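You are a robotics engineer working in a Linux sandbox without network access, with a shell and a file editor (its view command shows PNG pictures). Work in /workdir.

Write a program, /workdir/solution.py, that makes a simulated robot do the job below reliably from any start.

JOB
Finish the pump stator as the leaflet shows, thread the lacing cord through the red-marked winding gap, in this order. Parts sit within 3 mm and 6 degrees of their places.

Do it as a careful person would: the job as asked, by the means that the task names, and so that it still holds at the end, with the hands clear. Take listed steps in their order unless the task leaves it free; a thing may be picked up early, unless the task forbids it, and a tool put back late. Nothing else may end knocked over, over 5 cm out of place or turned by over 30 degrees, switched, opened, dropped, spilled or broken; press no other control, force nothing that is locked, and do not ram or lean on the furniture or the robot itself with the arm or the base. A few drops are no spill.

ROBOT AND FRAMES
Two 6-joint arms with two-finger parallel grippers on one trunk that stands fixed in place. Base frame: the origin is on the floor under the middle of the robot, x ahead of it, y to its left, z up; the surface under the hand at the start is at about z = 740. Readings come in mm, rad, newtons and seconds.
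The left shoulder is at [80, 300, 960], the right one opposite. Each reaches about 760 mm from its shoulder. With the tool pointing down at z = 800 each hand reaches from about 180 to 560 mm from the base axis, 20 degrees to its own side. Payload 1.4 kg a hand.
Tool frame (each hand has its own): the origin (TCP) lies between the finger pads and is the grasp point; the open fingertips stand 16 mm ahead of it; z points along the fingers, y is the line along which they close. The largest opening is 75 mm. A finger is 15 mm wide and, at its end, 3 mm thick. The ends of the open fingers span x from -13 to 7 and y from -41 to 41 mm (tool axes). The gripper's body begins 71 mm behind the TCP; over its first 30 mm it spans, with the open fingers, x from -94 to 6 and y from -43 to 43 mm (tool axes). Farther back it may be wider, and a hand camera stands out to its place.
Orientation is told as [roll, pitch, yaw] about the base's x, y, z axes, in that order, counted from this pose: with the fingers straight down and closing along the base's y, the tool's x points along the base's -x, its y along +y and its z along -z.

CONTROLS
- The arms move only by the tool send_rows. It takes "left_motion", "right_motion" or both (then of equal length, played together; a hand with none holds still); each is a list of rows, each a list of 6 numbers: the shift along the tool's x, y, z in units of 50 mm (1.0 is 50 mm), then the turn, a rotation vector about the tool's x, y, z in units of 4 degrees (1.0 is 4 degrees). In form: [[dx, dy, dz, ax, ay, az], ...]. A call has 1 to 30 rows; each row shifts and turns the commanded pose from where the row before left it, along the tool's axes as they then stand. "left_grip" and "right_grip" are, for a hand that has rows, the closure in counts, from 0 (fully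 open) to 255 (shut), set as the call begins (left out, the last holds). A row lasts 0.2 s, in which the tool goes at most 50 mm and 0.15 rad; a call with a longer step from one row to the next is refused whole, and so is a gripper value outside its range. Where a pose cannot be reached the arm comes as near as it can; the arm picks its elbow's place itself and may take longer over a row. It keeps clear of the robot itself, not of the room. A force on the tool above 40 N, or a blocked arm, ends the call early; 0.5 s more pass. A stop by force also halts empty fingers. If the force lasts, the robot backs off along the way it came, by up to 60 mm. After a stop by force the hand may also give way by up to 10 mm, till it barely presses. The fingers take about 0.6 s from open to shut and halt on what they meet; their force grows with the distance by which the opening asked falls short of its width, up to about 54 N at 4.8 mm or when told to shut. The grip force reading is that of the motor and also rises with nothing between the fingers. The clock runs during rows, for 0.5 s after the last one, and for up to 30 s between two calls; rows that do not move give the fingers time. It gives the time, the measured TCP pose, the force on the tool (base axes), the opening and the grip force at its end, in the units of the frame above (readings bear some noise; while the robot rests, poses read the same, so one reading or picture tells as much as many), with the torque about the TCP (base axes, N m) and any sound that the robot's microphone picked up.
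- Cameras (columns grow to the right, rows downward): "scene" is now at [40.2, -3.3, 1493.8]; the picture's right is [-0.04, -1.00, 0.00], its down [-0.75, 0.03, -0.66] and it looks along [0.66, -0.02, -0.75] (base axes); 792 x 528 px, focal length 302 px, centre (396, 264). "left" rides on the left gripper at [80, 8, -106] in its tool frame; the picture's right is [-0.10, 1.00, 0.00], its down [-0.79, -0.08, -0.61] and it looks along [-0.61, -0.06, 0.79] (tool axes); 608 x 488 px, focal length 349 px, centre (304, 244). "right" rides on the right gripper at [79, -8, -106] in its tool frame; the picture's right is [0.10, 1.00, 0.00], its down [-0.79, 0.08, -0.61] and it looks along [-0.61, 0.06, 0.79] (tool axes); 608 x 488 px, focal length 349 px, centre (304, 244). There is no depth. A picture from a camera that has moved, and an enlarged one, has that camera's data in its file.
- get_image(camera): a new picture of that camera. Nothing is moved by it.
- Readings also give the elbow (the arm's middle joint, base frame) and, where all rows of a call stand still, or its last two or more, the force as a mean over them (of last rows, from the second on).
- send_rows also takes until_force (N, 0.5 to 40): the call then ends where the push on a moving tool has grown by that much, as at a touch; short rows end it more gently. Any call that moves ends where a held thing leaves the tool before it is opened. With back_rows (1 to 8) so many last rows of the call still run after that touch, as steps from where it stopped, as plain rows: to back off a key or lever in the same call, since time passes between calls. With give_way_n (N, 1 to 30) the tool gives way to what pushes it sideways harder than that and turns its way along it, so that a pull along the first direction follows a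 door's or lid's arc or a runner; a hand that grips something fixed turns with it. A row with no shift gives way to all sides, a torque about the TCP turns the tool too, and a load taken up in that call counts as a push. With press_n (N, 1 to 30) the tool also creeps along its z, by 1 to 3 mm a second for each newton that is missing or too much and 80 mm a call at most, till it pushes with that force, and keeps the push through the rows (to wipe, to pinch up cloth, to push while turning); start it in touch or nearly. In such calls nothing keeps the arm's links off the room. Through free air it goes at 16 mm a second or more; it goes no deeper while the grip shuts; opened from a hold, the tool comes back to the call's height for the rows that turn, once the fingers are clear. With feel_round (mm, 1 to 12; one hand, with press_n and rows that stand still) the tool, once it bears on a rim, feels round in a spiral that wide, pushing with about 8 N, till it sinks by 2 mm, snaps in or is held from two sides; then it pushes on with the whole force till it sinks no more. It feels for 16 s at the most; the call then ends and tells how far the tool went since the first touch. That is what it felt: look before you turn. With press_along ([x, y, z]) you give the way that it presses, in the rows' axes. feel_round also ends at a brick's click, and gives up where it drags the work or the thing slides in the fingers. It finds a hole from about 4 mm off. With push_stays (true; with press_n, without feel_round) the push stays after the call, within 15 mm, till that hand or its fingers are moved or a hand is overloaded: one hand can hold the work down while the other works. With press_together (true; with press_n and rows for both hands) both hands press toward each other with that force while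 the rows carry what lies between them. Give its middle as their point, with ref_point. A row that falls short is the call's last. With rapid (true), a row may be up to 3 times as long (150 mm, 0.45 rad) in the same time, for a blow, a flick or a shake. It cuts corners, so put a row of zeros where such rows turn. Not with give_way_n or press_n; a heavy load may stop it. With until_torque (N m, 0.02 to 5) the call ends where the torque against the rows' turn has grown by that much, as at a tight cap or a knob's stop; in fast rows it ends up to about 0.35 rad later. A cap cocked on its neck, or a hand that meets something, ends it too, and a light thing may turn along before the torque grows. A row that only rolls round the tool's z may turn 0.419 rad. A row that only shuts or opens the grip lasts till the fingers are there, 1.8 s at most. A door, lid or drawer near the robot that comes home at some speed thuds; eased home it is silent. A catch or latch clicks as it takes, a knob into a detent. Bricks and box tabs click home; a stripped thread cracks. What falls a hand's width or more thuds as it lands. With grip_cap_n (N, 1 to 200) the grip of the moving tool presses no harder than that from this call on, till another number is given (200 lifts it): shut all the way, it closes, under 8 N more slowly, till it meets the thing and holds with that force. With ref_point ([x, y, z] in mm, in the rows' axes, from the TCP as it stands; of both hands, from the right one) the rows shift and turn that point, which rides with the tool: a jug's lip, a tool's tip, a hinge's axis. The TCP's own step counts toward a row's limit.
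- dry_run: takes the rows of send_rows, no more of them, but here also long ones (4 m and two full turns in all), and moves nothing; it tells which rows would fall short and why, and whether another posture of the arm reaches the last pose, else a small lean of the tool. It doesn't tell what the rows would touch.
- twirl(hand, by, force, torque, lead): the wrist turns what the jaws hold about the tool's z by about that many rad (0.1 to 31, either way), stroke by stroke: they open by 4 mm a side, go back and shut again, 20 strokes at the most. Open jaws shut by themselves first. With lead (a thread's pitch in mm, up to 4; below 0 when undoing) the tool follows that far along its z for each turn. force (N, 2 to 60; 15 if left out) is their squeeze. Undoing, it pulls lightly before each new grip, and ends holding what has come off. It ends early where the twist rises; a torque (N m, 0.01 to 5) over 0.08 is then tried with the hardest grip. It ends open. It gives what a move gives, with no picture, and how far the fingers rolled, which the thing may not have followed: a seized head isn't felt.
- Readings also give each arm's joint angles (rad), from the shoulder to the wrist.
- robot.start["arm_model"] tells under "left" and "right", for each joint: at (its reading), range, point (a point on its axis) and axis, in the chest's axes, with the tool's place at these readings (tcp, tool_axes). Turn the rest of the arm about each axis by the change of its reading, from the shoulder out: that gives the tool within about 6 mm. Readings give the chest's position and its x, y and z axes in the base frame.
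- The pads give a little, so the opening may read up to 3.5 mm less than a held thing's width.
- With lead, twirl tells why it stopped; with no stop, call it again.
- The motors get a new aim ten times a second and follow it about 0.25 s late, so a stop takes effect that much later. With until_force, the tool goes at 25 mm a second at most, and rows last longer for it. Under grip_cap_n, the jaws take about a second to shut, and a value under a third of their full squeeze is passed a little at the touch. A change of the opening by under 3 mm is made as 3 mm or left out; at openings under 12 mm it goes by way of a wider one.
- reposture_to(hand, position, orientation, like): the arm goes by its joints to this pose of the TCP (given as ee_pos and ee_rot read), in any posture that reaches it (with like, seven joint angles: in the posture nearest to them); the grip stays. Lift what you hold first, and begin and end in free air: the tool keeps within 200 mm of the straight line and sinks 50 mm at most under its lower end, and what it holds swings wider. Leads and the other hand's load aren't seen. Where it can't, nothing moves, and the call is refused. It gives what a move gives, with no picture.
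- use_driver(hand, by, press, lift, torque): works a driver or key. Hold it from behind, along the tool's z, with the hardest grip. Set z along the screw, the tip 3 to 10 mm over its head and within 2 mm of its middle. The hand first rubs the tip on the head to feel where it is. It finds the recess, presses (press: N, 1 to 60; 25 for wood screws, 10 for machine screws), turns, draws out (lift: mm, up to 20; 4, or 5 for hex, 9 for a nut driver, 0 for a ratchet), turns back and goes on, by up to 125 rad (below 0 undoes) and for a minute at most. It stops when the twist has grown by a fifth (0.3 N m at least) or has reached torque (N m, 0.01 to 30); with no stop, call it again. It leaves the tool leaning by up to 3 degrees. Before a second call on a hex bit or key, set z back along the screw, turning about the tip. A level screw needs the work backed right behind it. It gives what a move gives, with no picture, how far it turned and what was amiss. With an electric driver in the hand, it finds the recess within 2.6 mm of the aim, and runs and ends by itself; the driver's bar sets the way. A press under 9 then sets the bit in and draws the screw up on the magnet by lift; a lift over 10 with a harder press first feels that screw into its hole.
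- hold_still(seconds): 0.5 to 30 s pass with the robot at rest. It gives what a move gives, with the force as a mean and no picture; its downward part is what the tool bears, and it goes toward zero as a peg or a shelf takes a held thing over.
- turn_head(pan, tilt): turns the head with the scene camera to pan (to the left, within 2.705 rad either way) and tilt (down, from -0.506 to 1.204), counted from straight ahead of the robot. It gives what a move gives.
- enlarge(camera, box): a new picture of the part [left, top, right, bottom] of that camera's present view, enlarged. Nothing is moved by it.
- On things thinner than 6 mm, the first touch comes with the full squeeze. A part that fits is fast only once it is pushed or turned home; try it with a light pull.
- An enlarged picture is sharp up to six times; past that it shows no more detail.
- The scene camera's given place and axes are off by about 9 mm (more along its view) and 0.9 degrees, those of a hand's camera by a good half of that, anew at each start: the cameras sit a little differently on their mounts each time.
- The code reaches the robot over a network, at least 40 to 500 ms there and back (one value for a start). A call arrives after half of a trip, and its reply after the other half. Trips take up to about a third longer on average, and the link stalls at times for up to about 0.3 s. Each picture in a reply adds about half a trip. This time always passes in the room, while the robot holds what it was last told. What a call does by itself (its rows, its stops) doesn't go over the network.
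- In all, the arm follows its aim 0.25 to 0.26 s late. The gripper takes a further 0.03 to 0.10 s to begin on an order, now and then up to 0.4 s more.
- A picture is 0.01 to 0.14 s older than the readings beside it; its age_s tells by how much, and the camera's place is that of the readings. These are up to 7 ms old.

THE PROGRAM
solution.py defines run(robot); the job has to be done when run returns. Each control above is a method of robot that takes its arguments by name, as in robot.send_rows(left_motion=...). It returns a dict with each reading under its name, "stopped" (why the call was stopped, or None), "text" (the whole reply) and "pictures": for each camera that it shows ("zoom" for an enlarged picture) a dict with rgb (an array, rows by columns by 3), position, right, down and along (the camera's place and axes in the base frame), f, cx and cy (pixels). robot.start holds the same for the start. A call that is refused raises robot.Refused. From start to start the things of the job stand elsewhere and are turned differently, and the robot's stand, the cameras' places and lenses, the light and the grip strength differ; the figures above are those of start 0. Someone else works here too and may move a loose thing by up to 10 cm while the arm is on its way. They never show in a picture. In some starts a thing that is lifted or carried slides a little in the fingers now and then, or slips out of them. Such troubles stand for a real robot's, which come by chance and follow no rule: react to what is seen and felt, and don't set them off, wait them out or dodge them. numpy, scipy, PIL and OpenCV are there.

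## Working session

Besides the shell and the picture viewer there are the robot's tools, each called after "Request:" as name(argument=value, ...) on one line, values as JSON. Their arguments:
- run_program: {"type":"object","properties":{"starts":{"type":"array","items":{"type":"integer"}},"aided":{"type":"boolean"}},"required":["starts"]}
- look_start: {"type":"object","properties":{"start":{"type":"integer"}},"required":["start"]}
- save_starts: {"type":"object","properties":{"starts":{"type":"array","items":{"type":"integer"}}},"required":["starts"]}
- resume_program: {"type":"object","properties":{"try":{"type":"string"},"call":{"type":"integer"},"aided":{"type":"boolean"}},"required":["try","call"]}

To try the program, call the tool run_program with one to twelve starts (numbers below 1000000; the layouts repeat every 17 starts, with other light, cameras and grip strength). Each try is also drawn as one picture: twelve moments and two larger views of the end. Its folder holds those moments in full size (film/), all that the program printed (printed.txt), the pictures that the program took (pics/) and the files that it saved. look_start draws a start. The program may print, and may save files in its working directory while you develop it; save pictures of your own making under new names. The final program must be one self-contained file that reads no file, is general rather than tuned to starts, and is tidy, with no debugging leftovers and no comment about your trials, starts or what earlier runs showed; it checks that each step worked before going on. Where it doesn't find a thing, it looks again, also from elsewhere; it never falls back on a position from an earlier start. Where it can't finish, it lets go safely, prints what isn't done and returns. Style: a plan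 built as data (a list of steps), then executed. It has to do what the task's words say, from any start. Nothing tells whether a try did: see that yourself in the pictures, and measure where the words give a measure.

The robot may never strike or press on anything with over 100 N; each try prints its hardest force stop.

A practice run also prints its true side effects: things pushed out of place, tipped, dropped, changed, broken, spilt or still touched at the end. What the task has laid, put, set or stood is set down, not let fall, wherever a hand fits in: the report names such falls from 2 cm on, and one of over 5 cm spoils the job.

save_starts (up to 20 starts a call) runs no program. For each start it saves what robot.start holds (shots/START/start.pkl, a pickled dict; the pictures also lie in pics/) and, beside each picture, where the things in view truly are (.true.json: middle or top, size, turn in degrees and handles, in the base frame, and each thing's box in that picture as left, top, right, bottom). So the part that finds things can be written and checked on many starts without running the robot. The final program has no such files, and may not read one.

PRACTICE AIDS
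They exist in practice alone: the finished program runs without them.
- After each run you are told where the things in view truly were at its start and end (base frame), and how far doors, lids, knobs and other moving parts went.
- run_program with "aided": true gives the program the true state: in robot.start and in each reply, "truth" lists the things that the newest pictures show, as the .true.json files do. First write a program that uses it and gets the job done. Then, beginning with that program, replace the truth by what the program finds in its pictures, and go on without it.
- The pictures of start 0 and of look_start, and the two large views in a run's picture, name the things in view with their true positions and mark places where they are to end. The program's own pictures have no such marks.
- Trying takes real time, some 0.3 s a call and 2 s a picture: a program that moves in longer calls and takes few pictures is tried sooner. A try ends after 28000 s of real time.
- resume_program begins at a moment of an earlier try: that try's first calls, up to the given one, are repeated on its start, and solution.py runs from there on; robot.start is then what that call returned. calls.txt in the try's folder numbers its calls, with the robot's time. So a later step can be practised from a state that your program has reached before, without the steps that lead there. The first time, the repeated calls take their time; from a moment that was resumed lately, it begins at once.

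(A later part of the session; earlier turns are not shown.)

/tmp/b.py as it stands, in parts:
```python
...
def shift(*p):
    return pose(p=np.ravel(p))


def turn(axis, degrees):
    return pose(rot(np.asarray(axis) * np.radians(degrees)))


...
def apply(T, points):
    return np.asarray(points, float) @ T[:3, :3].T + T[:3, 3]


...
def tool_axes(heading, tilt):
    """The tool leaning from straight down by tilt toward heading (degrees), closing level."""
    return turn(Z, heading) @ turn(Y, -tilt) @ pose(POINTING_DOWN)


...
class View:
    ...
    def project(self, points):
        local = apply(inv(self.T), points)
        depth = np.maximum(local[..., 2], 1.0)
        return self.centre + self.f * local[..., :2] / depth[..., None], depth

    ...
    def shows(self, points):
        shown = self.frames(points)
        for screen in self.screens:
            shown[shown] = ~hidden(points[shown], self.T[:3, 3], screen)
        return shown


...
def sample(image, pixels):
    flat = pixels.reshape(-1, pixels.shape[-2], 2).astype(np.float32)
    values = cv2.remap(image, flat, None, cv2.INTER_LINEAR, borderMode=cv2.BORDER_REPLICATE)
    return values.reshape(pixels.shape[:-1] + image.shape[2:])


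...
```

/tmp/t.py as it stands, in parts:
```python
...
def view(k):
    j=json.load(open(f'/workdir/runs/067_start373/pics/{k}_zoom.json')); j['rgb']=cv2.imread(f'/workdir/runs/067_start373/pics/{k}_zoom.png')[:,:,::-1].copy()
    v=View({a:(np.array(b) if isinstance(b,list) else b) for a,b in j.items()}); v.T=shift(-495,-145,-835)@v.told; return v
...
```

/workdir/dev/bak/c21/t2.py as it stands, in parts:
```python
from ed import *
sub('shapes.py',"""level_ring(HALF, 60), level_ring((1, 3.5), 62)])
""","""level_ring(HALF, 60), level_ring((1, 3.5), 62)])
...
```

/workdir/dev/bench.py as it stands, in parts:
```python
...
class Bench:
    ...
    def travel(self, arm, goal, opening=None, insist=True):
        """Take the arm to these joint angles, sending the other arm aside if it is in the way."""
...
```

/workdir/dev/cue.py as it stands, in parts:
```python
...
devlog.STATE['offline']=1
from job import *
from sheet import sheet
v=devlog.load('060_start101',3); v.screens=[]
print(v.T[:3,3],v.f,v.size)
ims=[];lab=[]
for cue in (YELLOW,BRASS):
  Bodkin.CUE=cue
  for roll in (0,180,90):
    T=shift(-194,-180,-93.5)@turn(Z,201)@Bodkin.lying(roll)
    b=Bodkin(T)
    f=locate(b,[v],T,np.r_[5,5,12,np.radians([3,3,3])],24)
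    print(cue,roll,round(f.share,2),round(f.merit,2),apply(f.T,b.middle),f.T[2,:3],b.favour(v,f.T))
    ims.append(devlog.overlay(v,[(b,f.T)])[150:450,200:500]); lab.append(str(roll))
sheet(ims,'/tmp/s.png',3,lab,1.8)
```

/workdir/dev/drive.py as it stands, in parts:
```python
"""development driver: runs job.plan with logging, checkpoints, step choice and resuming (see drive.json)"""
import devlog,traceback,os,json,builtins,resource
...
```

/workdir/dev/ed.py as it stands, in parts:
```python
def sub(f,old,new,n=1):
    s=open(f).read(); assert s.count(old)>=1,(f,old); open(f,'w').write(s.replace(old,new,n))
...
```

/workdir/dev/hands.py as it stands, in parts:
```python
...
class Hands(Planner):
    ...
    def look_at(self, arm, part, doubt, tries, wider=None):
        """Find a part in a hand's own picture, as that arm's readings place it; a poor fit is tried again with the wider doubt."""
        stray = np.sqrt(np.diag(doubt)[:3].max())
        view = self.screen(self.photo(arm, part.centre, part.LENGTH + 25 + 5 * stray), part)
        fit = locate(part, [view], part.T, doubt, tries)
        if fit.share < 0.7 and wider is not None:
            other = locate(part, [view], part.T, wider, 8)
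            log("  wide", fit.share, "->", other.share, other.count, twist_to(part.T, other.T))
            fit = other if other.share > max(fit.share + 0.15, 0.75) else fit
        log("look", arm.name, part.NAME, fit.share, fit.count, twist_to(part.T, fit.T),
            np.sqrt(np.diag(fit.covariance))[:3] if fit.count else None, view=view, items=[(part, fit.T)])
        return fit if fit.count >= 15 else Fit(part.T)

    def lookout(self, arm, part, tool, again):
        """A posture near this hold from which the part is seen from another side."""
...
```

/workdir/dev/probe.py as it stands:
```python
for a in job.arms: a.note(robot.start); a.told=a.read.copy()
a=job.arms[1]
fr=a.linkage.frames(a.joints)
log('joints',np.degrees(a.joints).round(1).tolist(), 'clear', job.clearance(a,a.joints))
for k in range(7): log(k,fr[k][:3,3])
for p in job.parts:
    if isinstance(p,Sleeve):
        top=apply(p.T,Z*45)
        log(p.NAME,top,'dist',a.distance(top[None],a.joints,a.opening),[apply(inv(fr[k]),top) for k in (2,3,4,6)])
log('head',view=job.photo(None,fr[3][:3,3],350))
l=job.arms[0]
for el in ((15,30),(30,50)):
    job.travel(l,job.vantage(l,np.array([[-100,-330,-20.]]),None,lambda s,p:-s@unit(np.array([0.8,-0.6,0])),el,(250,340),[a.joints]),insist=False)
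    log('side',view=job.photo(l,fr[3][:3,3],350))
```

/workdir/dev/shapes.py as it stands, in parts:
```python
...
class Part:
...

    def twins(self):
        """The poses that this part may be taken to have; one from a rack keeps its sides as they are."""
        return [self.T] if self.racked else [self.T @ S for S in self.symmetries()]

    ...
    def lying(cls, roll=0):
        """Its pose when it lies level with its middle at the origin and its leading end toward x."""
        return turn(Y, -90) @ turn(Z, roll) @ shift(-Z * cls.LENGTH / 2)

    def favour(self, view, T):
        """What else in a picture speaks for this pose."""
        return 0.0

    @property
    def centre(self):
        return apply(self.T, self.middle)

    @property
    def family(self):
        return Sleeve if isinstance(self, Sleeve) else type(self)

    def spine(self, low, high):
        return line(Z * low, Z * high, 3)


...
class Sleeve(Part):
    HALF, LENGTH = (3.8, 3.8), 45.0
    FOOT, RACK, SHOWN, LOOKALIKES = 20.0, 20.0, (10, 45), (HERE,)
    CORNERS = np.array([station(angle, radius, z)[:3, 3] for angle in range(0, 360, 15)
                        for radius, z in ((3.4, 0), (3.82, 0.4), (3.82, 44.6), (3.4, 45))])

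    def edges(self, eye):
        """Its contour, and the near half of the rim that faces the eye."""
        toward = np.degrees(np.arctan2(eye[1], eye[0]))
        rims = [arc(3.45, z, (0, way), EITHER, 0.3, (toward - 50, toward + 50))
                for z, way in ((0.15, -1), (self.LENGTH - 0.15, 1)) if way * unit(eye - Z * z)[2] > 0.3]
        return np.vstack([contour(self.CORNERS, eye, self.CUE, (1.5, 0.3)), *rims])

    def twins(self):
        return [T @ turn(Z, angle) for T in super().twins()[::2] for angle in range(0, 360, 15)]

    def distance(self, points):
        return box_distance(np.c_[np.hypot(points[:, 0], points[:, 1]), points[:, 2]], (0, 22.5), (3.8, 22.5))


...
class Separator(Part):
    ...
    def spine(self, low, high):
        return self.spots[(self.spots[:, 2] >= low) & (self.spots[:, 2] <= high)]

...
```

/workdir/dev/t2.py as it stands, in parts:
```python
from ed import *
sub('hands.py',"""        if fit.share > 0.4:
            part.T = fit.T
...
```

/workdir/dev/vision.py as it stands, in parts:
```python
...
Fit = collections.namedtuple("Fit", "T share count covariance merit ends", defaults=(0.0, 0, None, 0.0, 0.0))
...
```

Request:
run_program(starts=[453,457,458,459,460,461,462], aided=true)

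```text
start 453: the program ran to its end; ended at 553 s after 336 calls; force stops 0; side effects: none; picture: runs/075_start453/film.png
truly, at the start (base frame, mm): slot wedge middle [546.0, 265.0, 779.0], turned -90.0 degrees; slot wedge middle [546.0, 229.0, 779.0], turned -90.0 degrees; slot wedge middle [546.0, 193.0, 779.0], turned -90.0 degrees; slot wedge middle [546.0, 157.0, 779.0], turned -90.0 degrees; slot wedge middle [546.0, 121.0, 779.0], turned -90.0 degrees; slot wedge middle [546.0, 85.0, 779.0], turned -90.0 degrees; phase separator middle [525.0, -300.0, 766.0], turned -90.0 degrees; phase separator middle [525.0, -348.0, 766.0], turned -90.0 degrees; phase separator middle [525.0, -396.0, 766.0], turned -90.0 degrees; red lead sleeve middle [525.0, -482.0, 782.0], turned -90.0 degrees; yellow lead sleeve middle [525.0, -519.0, 782.0], turned -90.0 degrees; blue lead sleeve middle [525.0, -445.0, 782.0], turned -90.0 degrees; lacing cord middle [502.0, -154.0, 772.0]; red-marked winding gap top [554.0, -96.0, 843.0], turned -45.0 degrees; yellow patch lead middle [500.0, 449.0, 743.0]; blue patch lead middle [600.0, 449.0, 743.0]
truly, at the end (base frame, mm): slot wedge middle [632.0, -80.0, 813.0], turned -125.0 degrees; slot wedge middle [639.0, -64.0, 813.0], turned -104.0 degrees; slot wedge middle [620.0, -92.0, 813.0], turned -147.0 degrees; slot wedge middle [639.0, -46.0, 813.0], turned -80.0 degrees; slot wedge middle [633.0, -30.0, 813.0], turned -57.0 degrees; slot wedge middle [620.0, -18.0, 813.0], turned -34.0 degrees; phase separator middle [525.0, -300.0, 766.0], turned -90.0 degrees; phase separator middle [525.0, -348.0, 766.0], turned -90.0 degrees; phase separator middle [525.0, -396.0, 766.0], turned -90.0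 degrees; red lead sleeve middle [525.0, -482.0, 782.0], turned -90.0 degrees; yellow lead sleeve middle [525.0, -519.0, 782.0], turned -90.0 degrees; blue lead sleeve middle [525.0, -445.0, 782.0], turned -90.0 degrees; lacing cord middle [502.0, -154.0, 772.0]; red-marked winding gap top [554.0, -96.0, 843.0], turned -45.0 degrees; yellow plug middle [474.0, 560.0, 746.0], turned 0.0 degrees; yellow patch lead middle [500.0, 449.0, 743.0]

start 457: the program ran to its end; ended at 658 s after 433 calls; force stops 0; side effects: none; picture: runs/075_start457/film.png
truly, at the start (base frame, mm): slot wedge middle [496.0, 365.0, 779.0], turned -90.0 degrees; slot wedge middle [496.0, 329.0, 779.0], turned -90.0 degrees; slot wedge middle [496.0, 293.0, 779.0], turned -90.0 degrees; slot wedge middle [496.0, 257.0, 779.0], turned -90.0 degrees; slot wedge middle [496.0, 221.0, 779.0], turned -90.0 degrees; slot wedge middle [496.0, 185.0, 779.0], turned -90.0 degrees; phase separator middle [475.0, -200.0, 766.0], turned -90.0 degrees; phase separator middle [475.0, -248.0, 766.0], turned -90.0 degrees; phase separator middle [475.0, -296.0, 766.0], turned -90.0 degrees; red lead sleeve middle [475.0, -382.0, 782.0], turned -90.0 degrees; yellow lead sleeve middle [475.0, -419.0, 782.0], turned -90.0 degrees; blue lead sleeve middle [475.0, -345.0, 782.0], turned -90.0 degrees; lacing cord middle [451.0, -55.0, 773.0]; red-marked winding gap top [504.0, 4.0, 843.0], turned -45.0 degrees; lacing bodkin middle [473.0, -118.0, 754.0], turned -88.0 degrees; yellow patch lead middle [450.0, 549.0, 743.0]
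truly, at the end (base frame, mm): slot wedge middle [570.0, 8.0, 813.0], turned -146.0 degrees; slot wedge middle [589.0, 36.0, 813.0], turned -103.0 degrees; slot wedge middle [589.0, 54.0, 813.0], turned -79.0 degrees; slot wedge middle [582.0, 70.0, 813.0], turned -57.0 degrees; slot wedge middle [582.0, 21.0, 813.0], turned -125.0 degrees; slot wedge middle [570.0, 82.0, 813.0], turned -34.0 degrees; phase separator middle [475.0, -200.0, 766.0], turned -90.0 degrees; phase separator middle [475.0, -248.0, 766.0], turned -90.0 degrees; phase separator middle [475.0, -296.0, 766.0], turned -90.0 degrees; red lead sleeve middle [475.0, -382.0, 782.0], turned -90.0 degrees; yellow lead sleeve middle [475.0, -419.0, 782.0], turned -90.0 degrees; blue lead sleeve middle [475.0, -345.0, 782.0], turned -90.0 degrees; lacing cord middle [451.0, -55.0, 773.0]; red-marked winding gap top [504.0, 4.0, 843.0], turned -45.0 degrees; yellow patch lead middle [450.0, 549.0, 743.0]; yellow plug middle [424.0, 660.0, 746.0], turned 0.0 degrees

start 458: the program ran to its end; ended at 686 s after 406 calls; force stops 0; side effects: none; picture: runs/075_start458/film.png
truly, at the start (base frame, mm): slot wedge middle [446.0, 465.0, 779.0], turned -90.0 degrees; slot wedge middle [446.0, 429.0, 779.0], turned -90.0 degrees; slot wedge middle [446.0, 393.0, 779.0], turned -90.0 degrees; slot wedge middle [446.0, 357.0, 779.0], turned -90.0 degrees; slot wedge middle [446.0, 321.0, 779.0], turned -90.0 degrees; slot wedge middle [446.0, 285.0, 779.0], turned -90.0 degrees; phase separator middle [425.0, -100.0, 766.0], turned -90.0 degrees; phase separator middle [425.0, -148.0, 766.0], turned -90.0 degrees; phase separator middle [425.0, -196.0, 766.0], turned -90.0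 degrees; red lead sleeve middle [425.0, -282.0, 782.0], turned -90.0 degrees; yellow lead sleeve middle [425.0, -319.0, 782.0], turned -90.0 degrees; blue lead sleeve middle [425.0, -245.0, 782.0], turned -90.0 degrees; lacing cord middle [406.0, 47.0, 772.0]; red-marked winding gap top [454.0, 104.0, 843.0], turned -45.0 degrees; lacing bodkin middle [443.0, -6.0, 742.0], turned -90.0 degrees; pump stator leaflet middle [758.0, 133.0, 873.0], turned -85.0 degrees
truly, at the end (base frame, mm): slot wedge middle [532.0, 170.0, 813.0], turned -56.0 degrees; slot wedge middle [520.0, 182.0, 813.0], turned -33.0 degrees; slot wedge middle [539.0, 154.0, 813.0], turned -76.0 degrees; slot wedge middle [539.0, 137.0, 813.0], turned -102.0 degrees; slot wedge middle [532.0, 120.0, 813.0], turned -122.0 degrees; slot wedge middle [520.0, 108.0, 813.0], turned -146.0 degrees; phase separator middle [425.0, -100.0, 766.0], turned -90.0 degrees; phase separator middle [425.0, -148.0, 766.0], turned -90.0 degrees; phase separator middle [425.0, -196.0, 766.0], turned -90.0 degrees; red lead sleeve middle [425.0, -282.0, 782.0], turned -90.0 degrees; yellow lead sleeve middle [425.0, -319.0, 782.0], turned -90.0 degrees; blue lead sleeve middle [425.0, -245.0, 782.0], turned -90.0 degrees; lacing cord middle [406.0, 47.0, 772.0]; red-marked winding gap top [454.0, 104.0, 843.0], turned -45.0 degrees; yellow patch lead middle [400.0, 649.0, 743.0]; blue patch lead middle [500.0, 649.0, 743.0]

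start 459: the program ran to its end; ended at 874 s after 413 calls; force stops 0; side effects: none; picture: runs/075_start459/film.png
truly, at the start (base frame, mm): slot wedge middle [546.0, 365.0, 779.0], turned -90.0 degrees; slot wedge middle [546.0, 329.0, 779.0], turned -90.0 degrees; slot wedge middle [546.0, 293.0, 779.0], turned -90.0 degrees; slot wedge middle [546.0, 257.0, 779.0], turned -90.0 degrees; slot wedge middle [546.0, 221.0, 779.0], turned -90.0 degrees; slot wedge middle [546.0, 185.0, 779.0], turned -90.0 degrees; phase separator middle [525.0, -200.0, 766.0], turned -90.0 degrees; phase separator middle [525.0, -248.0, 766.0], turned -90.0 degrees; phase separator middle [525.0, -296.0, 766.0], turned -90.0 degrees; red lead sleeve middle [525.0, -382.0, 782.0], turned -90.0 degrees; yellow lead sleeve middle [525.0, -419.0, 782.0], turned -90.0 degrees; blue lead sleeve middle [525.0, -345.0, 782.0], turned -90.0 degrees; lacing cord middle [500.0, -54.0, 772.0]; red-marked winding gap top [554.0, 4.0, 843.0], turned -45.0 degrees; yellow patch lead middle [500.0, 549.0, 743.0]; blue patch lead middle [600.0, 549.0, 743.0]
truly, at the end (base frame, mm): slot wedge middle [546.0, 365.0, 779.0], turned -90.0 degrees; slot wedge middle [546.0, 329.0, 779.0], turned -90.0 degrees; slot wedge middle [546.0, 293.0, 779.0], turned -90.0 degrees; slot wedge middle [546.0, 257.0, 779.0], turned -90.0 degrees; slot wedge middle [546.0, 221.0, 779.0], turned -90.0 degrees; slot wedge middle [546.0, 185.0, 779.0], turned -90.0 degrees; phase separator middle [650.0, 23.0, 867.0], turned -112.0 degrees; phase separator middle [650.0, 66.0, 867.0], turned -68.0 degrees; phase separator middle [619.0, -9.0, 868.0], turned -157.0 degrees; red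 lead sleeve middle [525.0, -382.0, 782.0], turned -90.0 degrees; yellow lead sleeve middle [525.0, -419.0, 782.0], turned -90.0 degrees; blue lead sleeve middle [525.0, -345.0, 782.0], turned -90.0 degrees; lacing cord middle [519.0, 36.0, 823.0]; red-marked winding gap top [554.0, 4.0, 843.0], turned -45.0 degrees; yellow patch lead middle [500.0, 549.0, 743.0]; yellow plug middle [474.0, 660.0, 746.0], turned 0.0 degrees

start 460: the program ran to its end; ended at 842 s after 440 calls; force stops 0; side effects: none; picture: runs/075_start460/film.png
truly, at the start (base frame, mm): slot wedge middle [496.0, 365.0, 779.0], turned -90.0 degrees; slot wedge middle [496.0, 329.0, 779.0], turned -90.0 degrees; slot wedge middle [496.0, 293.0, 779.0], turned -90.0 degrees; slot wedge middle [496.0, 257.0, 779.0], turned -90.0 degrees; slot wedge middle [496.0, 221.0, 779.0], turned -90.0 degrees; slot wedge middle [496.0, 185.0, 779.0], turned -90.0 degrees; phase separator middle [475.0, -200.0, 766.0], turned -90.0 degrees; phase separator middle [475.0, -248.0, 766.0], turned -90.0 degrees; phase separator middle [475.0, -296.0, 766.0], turned -90.0 degrees; red lead sleeve middle [475.0, -382.0, 782.0], turned -90.0 degrees; yellow lead sleeve middle [475.0, -419.0, 782.0], turned -90.0 degrees; blue lead sleeve middle [475.0, -345.0, 782.0], turned -90.0 degrees; lacing cord middle [454.0, -55.0, 772.0]; red-marked winding gap top [504.0, 4.0, 843.0], turned -45.0 degrees; lacing bodkin middle [488.0, -113.0, 746.0], turned -91.0 degrees; yellow patch lead middle [450.0, 549.0, 743.0]
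truly, at the end (base frame, mm): slot wedge middle [496.0, 365.0, 779.0], turned -90.0 degrees; slot wedge middle [496.0, 329.0, 779.0], turned -90.0 degrees; slot wedge middle [496.0, 293.0, 779.0], turned -90.0 degrees; slot wedge middle [496.0, 257.0, 779.0], turned -90.0 degrees; slot wedge middle [496.0, 221.0, 779.0], turned -90.0 degrees; slot wedge middle [496.0, 185.0, 779.0], turned -90.0 degrees; phase separator middle [567.0, -10.0, 868.0], turned -158.0 degrees; phase separator middle [600.0, 67.0, 868.0], turned -68.0 degrees; phase separator middle [600.0, 22.0, 868.0], turned -112.0 degrees; red lead sleeve middle [475.0, -382.0, 782.0], turned -90.0 degrees; yellow lead sleeve middle [475.0, -419.0, 782.0], turned -90.0 degrees; blue lead sleeve middle [475.0, -345.0, 782.0], turned -90.0 degrees; lacing cord middle [470.0, 28.0, 823.0]; red-marked winding gap top [504.0, 4.0, 843.0], turned -45.0 degrees; yellow patch lead middle [450.0, 549.0, 743.0]; yellow plug middle [424.0, 660.0, 746.0], turned 0.0 degrees

start 461: the program ran to its end; ended at 678 s after 375 calls; force stops 0; side effects: none; picture: runs/075_start461/film.png
truly, at the start (base frame, mm): slot wedge middle [496.0, 315.0, 779.0], turned -90.0 degrees; slot wedge middle [496.0, 279.0, 779.0], turned -90.0 degrees; slot wedge middle [496.0, 243.0, 779.0], turned -90.0 degrees; slot wedge middle [496.0, 207.0, 779.0], turned -90.0 degrees; slot wedge middle [496.0, 171.0, 779.0], turned -90.0 degrees; slot wedge middle [496.0, 135.0, 779.0], turned -90.0 degrees; phase separator middle [475.0, -250.0, 766.0], turned -90.0 degrees; phase separator middle [475.0, -298.0, 766.0], turned -90.0 degrees; phase separator middle [475.0, -346.0, 766.0], turned -90.0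 degrees; red lead sleeve middle [475.0, -432.0, 782.0], turned -90.0 degrees; yellow lead sleeve middle [475.0, -469.0, 782.0], turned -90.0 degrees; blue lead sleeve middle [475.0, -395.0, 782.0], turned -90.0 degrees; lacing cord middle [453.0, -103.0, 772.0]; red-marked winding gap top [504.0, -46.0, 843.0], turned -45.0 degrees; lacing bodkin middle [481.0, -153.0, 755.0], turned -86.0 degrees; yellow patch lead middle [450.0, 499.0, 743.0]
truly, at the end (base frame, mm): slot wedge middle [496.0, 315.0, 779.0], turned -90.0 degrees; slot wedge middle [496.0, 279.0, 779.0], turned -90.0 degrees; slot wedge middle [496.0, 243.0, 779.0], turned -90.0 degrees; slot wedge middle [496.0, 207.0, 779.0], turned -90.0 degrees; slot wedge middle [496.0, 171.0, 779.0], turned -90.0 degrees; slot wedge middle [496.0, 135.0, 779.0], turned -90.0 degrees; phase separator middle [475.0, -250.0, 766.0], turned -90.0 degrees; phase separator middle [475.0, -298.0, 766.0], turned -90.0 degrees; phase separator middle [475.0, -346.0, 766.0], turned -90.0 degrees; red lead sleeve middle [571.0, 57.0, 895.0], turned -52.0 degrees; yellow lead sleeve middle [546.0, 61.0, 896.0], turned -32.0 degrees; blue lead sleeve middle [520.0, 57.0, 896.0], turned 15.0 degrees; lacing cord middle [453.0, -103.0, 772.0]; red-marked winding gap top [504.0, -46.0, 843.0], turned -45.0 degrees; yellow patch lead middle [450.0, 499.0, 743.0]; yellow plug middle [424.0, 610.0, 746.0], turned 0.0 degrees

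start 462: the program ran to its end; ended at 2628 s after 2031 calls; force stops 0; side effects: none; picture: runs/075_start462/film.png
truly, at the start (base frame, mm): slot wedge middle [546.0, 315.0, 779.0], turned -90.0 degrees; slot wedge middle [546.0, 279.0, 779.0], turned -90.0 degrees; slot wedge middle [546.0, 243.0, 779.0], turned -90.0 degrees; slot wedge middle [546.0, 207.0, 779.0], turned -90.0 degrees; slot wedge middle [546.0, 171.0, 779.0], turned -90.0 degrees; phase separator middle [525.0, -250.0, 766.0], turned -90.0 degrees; phase separator middle [525.0, -298.0, 766.0], turned -90.0 degrees; phase separator middle [525.0, -346.0, 766.0], turned -90.0 degrees; red lead sleeve middle [525.0, -432.0, 782.0], turned -90.0 degrees; yellow lead sleeve middle [525.0, -469.0, 782.0], turned -90.0 degrees; lacing cord middle [503.0, -104.0, 772.0]; red-marked winding gap top [554.0, -46.0, 843.0], turned -45.0 degrees; yellow patch lead middle [500.0, 499.0, 743.0]; blue patch lead middle [600.0, 499.0, 743.0]; yellow plug middle [526.0, 610.0, 746.0], turned 0.0 degrees; blue plug middle [574.0, 610.0, 746.0], turned 0.0 degrees
truly, at the end (base frame, mm): slot wedge middle [546.0, 315.0, 779.0], turned -90.0 degrees; slot wedge middle [546.0, 279.0, 779.0], turned -90.0 degrees; slot wedge middle [546.0, 243.0, 779.0], turned -90.0 degrees; slot wedge middle [546.0, 207.0, 779.0], turned -90.0 degrees; slot wedge middle [546.0, 171.0, 779.0], turned -90.0 degrees; slot wedge middle [546.0, 135.0, 779.0], turned -90.0 degrees; phase separator middle [525.0, -250.0, 766.0], turned -90.0 degrees; phase separator middle [525.0, -298.0, 766.0], turned -90.0 degrees; phase separator middle [525.0, -346.0, 766.0], turned -90.0 degrees; red lead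 sleeve middle [413.0, 61.0, 744.0], turned -130.0 degrees; yellow lead sleeve middle [621.0, 56.0, 896.0], turned -27.0 degrees; blue lead sleeve middle [570.0, 56.0, 896.0], turned -55.0 degrees; lacing cord middle [503.0, -104.0, 772.0]; red-marked winding gap top [554.0, -46.0, 843.0], turned -45.0 degrees; yellow patch lead middle [500.0, 499.0, 743.0]; yellow plug middle [474.0, 610.0, 746.0], turned 0.0 degrees
gave up red sleeve on its lead the red sleeve would not go in
gave up yellow sleeve on its lead the yellow sleeve is not where it should be
```

```bash
cd /workdir/runs; grep -h -E " (rack|TROUBLE|GAVE) " 075_start4{53,57,58,59,60,61}/log.txt | cut -c1-130 | head -20; echo; grep -E " stator | mount | scene " 075_start453/log.txt | head -7 | cut -c1-130; grep -E " look |=====" 075_start453/log.txt | cut -c1-125 | sed -n 6,36p; echo; grep -E " look |=====|TROUBLE| rack " 075_start462/log.txt | cut -c1-125 | sed -n 6,26p
```

```text
  554 c300 t467 TROUBLE the slot wedge is not where it should be Traceback (most recent call last):
  634 c357 t555 rack slot wedge 0.61 [-50.89 316.89] 2.38 
  369 c179 t315 TROUBLE the slot wedge is not where it should be Traceback (most recent call last):
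  637 c340 t577 rack slot wedge 0.69 [-49.92 138.31] 2.09 
  434 c183 t402 TROUBLE the phase separator is not where it should be Traceback (most recent call last):
  561 c239 t531 rack phase separator 0.55 [ -69.1  -340.07] 0.04 
  255 c121 t241 TROUBLE the fingers missed the phase separator Traceback (most recent call last):
  274 c126 t256 TROUBLE no clear way for the right arm Traceback (most recent call last):
  471 c209 t427 TROUBLE the phase separator is not where it should be Traceback (most recent call last):
  587 c263 t530 rack phase separator 0.50 [ -68.39 -243.46] 1.23 
  117 c40 t119 TROUBLE the red sleeve is not where it should be Traceback (most recent call last):
  227 c106 t242 rack red sleeve 0.75 [ -69.91 -426.09] 0.08 

    2 c1 t0 mount left 0.95 [ -0.97   0.09 -10.34   0.56  -0.15  -0.05] [ov1]
    4 c3 t3 mount right 0.89 [-0.66  2.61  2.85  0.2  -0.06 -0.29] [ov2]
    6 c4 t6 ===== 1 finding the stator cpu 2 MB 125 
   10 c6 t6 scene 0.86 595 [585.67 -53.54 853.61] [ov3]
   19 c8 t13 stator left 0.70 404 [ 2.68 -7.97 14.8   1.4  -4.59 -1.16] [ov4]
   29 c10 t21 stator left 0.73 445 [-0.96 -1.66  1.54 -0.22  0.2   0.4 ] [ov5]
   41 c13 t32 stator left 0.69 463 [-0.19 -1.5   3.23 -0.51 -0.2  -0.23] [ov6]
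   98 c31 t88 ===== 5 slot wedge at 56.25 degrees cpu 21 MB 146 
  106 c34 t100 look right slot wedge 0.97 87 [ 2.3   4.93  0.77  1.48 -1.41 -0.02] [2.1  1.49 1.56] [ov12]
  109 c36 t104 look right slot wedge 0.99 84 [ 2.15 -1.94 -0.61 -0.72 -0.78 -0.31] [1.56 0.18 0.26] [ov13]
  112 c39 t107 look right slot wedge 1.00 85 [ 1.91 -2.83  1.64 -0.71 -1.03  0.01] [1.49 0.17 0.14] [ov14]
  185 c79 t161 ===== 6 slot wedge at 33.75 degrees cpu 34 MB 146 
  192 c82 t172 look right slot wedge 0.96 86 [ 1.83 -3.29  0.89 -0.25 -0.27  0.2 ] [2.07 1.51 1.5 ] [ov45]
  195 c84 t176 look right slot wedge 0.99 86 [ 1.38  1.07  0.44  1.29 -1.16  0.5 ] [1.45 0.18 0.2 ] [ov46]
  197 c87 t179 look right slot wedge 0.99 86 [ 0.66  0.81  1.49  1.36 -1.3   0.  ] [1.38 0.18 0.1 ] [ov47]
  269 c125 t231 ===== 7 slot wedge at 11.25 degrees cpu 46 MB 146 
  277 c128 t242 look right slot wedge 0.87 78 [-0.12 -0.16  1.11  0.02 -0.14  0.07] [2.19 1.36 1.  ] [ov74]
  280 c130 t246 look right slot wedge 0.98 87 [ 1.55  1.2   1.59  1.25 -1.32  0.92] [1.56 0.2  0.15] [ov75]
  282 c133 t250 look right slot wedge 1.00 87 [ 0.99  1.44  1.76  1.23 -1.43  0.47] [1.46 0.19 0.2 ] [ov76]
  349 c170 t302 ===== 8 slot wedge at -11.25 degrees cpu 58 MB 146 
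  353 c172 t308 look left slot wedge 0.91 78 [-2.76  0.57 -1.53  0.1  -0.33 -0.1 ] [2.3  1.79 1.  ] [ov103]
  357 c174 t312 look left slot wedge 1.00 81 [ 2.68  2.99  0.16  1.   -1.05  0.69] [1.6  0.17 0.11] [ov104]
  359 c176 t314 look left slot wedge 1.00 83 [ 0.33  0.94  2.11  1.   -1.12 -0.41] [1.43 0.17 0.15] [ov105]
  427 c214 t371 ===== 9 slot wedge at -33.75 degrees cpu 69 MB 146 
  432 c216 t377 look left slot wedge 0.92 78 [ 0.06  2.02 -1.82  0.39 -0.01 -0.2 ] [2.22 1.2  0.84] [ov132]
  434 c218 t381 look left slot wedge 1.00 81 [ 0.8  -1.03  0.07  0.8  -0.55 -1.19] [1.74 0.2  0.11] [ov133]
  436 c220 t383 look left slot wedge 1.00 81 [ 1.3   0.46  0.61  0.78 -0.84 -0.57] [1.59 0.19 0.14] [ov134]
  503 c257 t433 ===== 10 slot wedge at -56.25 degrees cpu 80 MB 146 
  508 c259 t441 look left slot wedge 0.91 78 [ 0.14 -0.64 -1.67  0.04 -0.23 -0.19] [2.15 1.43 0.95] [ov161]
  511 c261 t445 look left slot wedge 1.00 82 [ 0.88 -0.45  0.44  0.96 -0.76 -0.96] [1.65 0.19 0.1 ] [ov162]
  513 c264 t448 look left slot wedge 1.00 81 [ 1.63  1.33  0.54  1.   -1.05 -0.09] [1.51 0.17 0.14] [ov163]
  631 c332 t539 ===== 22 clearing the hands cpu 103 MB 146 

   96 c31 t90 ===== 14 red sleeve on its lead cpu 21 MB 146 
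  104 c33 t98 look right red sleeve 0.00 0 [ 1.18  0.    0.49  0.    0.09 -0.  ] None [ov12]
  109 c35 t104 look right red sleeve 0.10 11 [ 7.32 -7.67  7.45  0.36  0.33  0.01] [7.03 7.81 3.07] [ov13]
  112 c37 t108 look right red sleeve 0.00 0 [ 25.06  -8.87 -12.97   4.1    2.8   -0.3 ] None [ov14]
  116 c39 t113 look right red sleeve 0.61 25 [ 0.58 35.03 -0.61 -0.98  0.   -0.01] [9.15 1.32 4.12] [ov15]
  119 c41 t117 look right red sleeve 0.86 65 [-1.52 -0.41 -2.68  0.43 -0.13  0.17] [2.44 1.39 0.25] [ov16]
  121 c43 t119 look right red sleeve 0.91 69 [-1.53 -0.33 -2.65  0.44 -0.03  0.21] [2.31 1.31 0.38] [ov17]
  269 c121 t224 TROUBLE the red sleeve is not where it should be Traceback (most recent call last):
  401 c200 t370 rack red sleeve 0.74 [ -70.06 -426.74] 0.09 
  407 c202 t377 look right red sleeve 0.94 96 [ 1.03 -0.97 -4.74  0.17  1.86 -0.02] [2.5  0.12 0.81] [ov143]
  410 c204 t380 look right red sleeve 0.63 48 [-1.89 -0.44  1.4   0.27 -0.41 -0.01] [1.75 0.96 0.15] [ov144]
  412 c206 t382 look right red sleeve 0.74 56 [-2.79 -0.91  1.51  0.38 -0.48 -0.03] [1.58 0.85 0.26] [ov145]
  785 c437 t648 TROUBLE the red sleeve would not go in Traceback (most recent call last):
 1287 c774 t1030 TROUBLE the red sleeve would not go in Traceback (most recent call last):
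 1816 c1139 t1453 TROUBLE the red sleeve would not go in Traceback (most recent call last):
 2206 c1372 t1725 TROUBLE the red sleeve would not go in Traceback (most recent call last):
 2636 c1649 t2030 TROUBLE the red sleeve would not go in Traceback (most recent call last):
 2662 c1663 t2061 ===== 15 yellow sleeve on its lead cpu 542 MB 192 
 2669 c1665 t2068 look right yellow sleeve 0.17 19 [-7.25 -1.18 -2.51  0.01 -0.52  0.  ] [4.4  0.62 2.55] [ov1512]
 2671 c1667 t2071 look right yellow sleeve 0.31 34 [-1.04 -2.3   5.72  0.4   0.37 -0.02] [1.92 0.3  0.5 ] [ov1513]
 2674 c1669 t2075 look right yellow sleeve 0.27 29 [ 3.55 -4.62  5.27 -0.31  0.35  0.  ] [1.51 1.1  0.44] [ov1514]
```

```bash
cd /workdir/dev; rm -rf ../runs/*/{ov,cp,pics}; sed -n 47,60p hands.py | cut -c1-200; ./py - <<'E'
from ed import sub
sub('shapes.py','''    @property
    def centre(self):
''','''    def coloured(self, view, T):
        """Whether what a picture shows at this pose has the right colour, where parts differ by that alone."""
        return True

    @property
    def centre(self):
''')
sub('shapes.py','''    FOOT, RACK, SHOWN, LOOKALIKES = 20.0, 20.0, (10, 45), (HERE,)
''','''    FOOT, RACK, SHOWN, LOOKALIKES = 20.0, 20.0, (10, 45), (HERE,)
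    HUES = {"red": 0, "yellow": 48, "blue": 215}
''')
sub('shapes.py','''    def twins(self):
        return [T @ turn(Z, angle) for T in super()''','''    def coloured(self, view, T):
        points = apply(T, self.spine(3, self.LENGTH - 3))
        shown = view.shows(points)
        colour = np.median(sample(view.plain, view.project(points[shown] if shown.any() else points)[0]), 0)
        hue = cv2.cvtColor(colour[None, None], cv2.COLOR_RGB2HSV)[0, 0, 0]
        log("hue", self.COLOUR, float(hue), shown.sum(), colour)
        return max(self.HUES, key=lambda name: np.cos(np.radians(hue - self.HUES[name]))) == self.COLOUR

    def twins(self):
        return [T @ turn(Z, angle) for T in super()''')
sub('hands.py',"return fit if fit.count >= 15 else Fit(part.T)","return fit if fit.count >= 15 and part.coloured(view, fit.T) else Fit(part.T)")
import json
open('/workdir/dev/probe.py','w').write('''
from job import *
def probe(job):
    for arm in job.arms: log('OFFSETS',arm.name,np.degrees(arm.offsets).round(1).tolist(),arm.mount[:3,3],arm.linkage.root[:3,3])
    ws=sorted([p for p in job.parts if isinstance(p,Wedge)],key=lambda p:p.T[1,3])
    log('WEDGES',[p.T[:2,3].round() for p in ws])
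    doubt=np.diag(np.r_[7, 7, 3.2, np.radians([2, 2, 2])]**2)
    jobs=[(job.arms[0],ws[4])]*4+[(job.arms[1],p) for p in job.parts if isinstance(p,Sleeve)]*2
    for arm,p in jobs:
        d=p.centre-arm.linkage.root[:3,3]
        tool=shift(p.centre+Z*25)@tool_axes(np.degrees(np.arctan2(d[1],d[0])),50)
        try: job.travel(arm,job.lookout(arm,p,tool,True),22)
        except Unreachable: continue
        fit=job.look_at(arm,p,doubt,8)
        log('PROBE',arm.name,p.NAME.split()[0],fit.share,np.linalg.norm(apply(fit.T,p.middle)-p.centre))
''')
json.dump({"all":{"limit":2000,"light":True,"stop":5,"after":"import probe; probe.probe(job)"}},open('drive.json','w'))
E
./py -c "import devlog,job,probe; print('ok')"
```

```text
    def look_at(self, arm, part, doubt, tries, wider=None):
        """Find a part in a hand's own picture, as that arm's readings place it; a poor fit is tried again with the wider doubt."""
        stray = np.sqrt(np.diag(doubt)[:3].max())
        view = self.screen(self.photo(arm, part.centre, part.LENGTH + 25 + 5 * stray), part)
        fit = locate(part, [view], part.T, doubt, tries)
        if fit.share < 0.7 and wider is not None:
            other = locate(part, [view], part.T, wider, 8)
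            log("  wide", fit.share, "->", other.share, other.count, twist_to(part.T, other.T))
            fit = other if other.share > max(fit.share + 0.15, 0.75) else fit
        log("look", arm.name, part.NAME, fit.share, fit.count, twist_to(part.T, fit.T),
            np.sqrt(np.diag(fit.covariance))[:3] if fit.count else None, view=view, items=[(part, fit.T)])
        return fit if fit.count >= 15 else Fit(part.T)

ok
```

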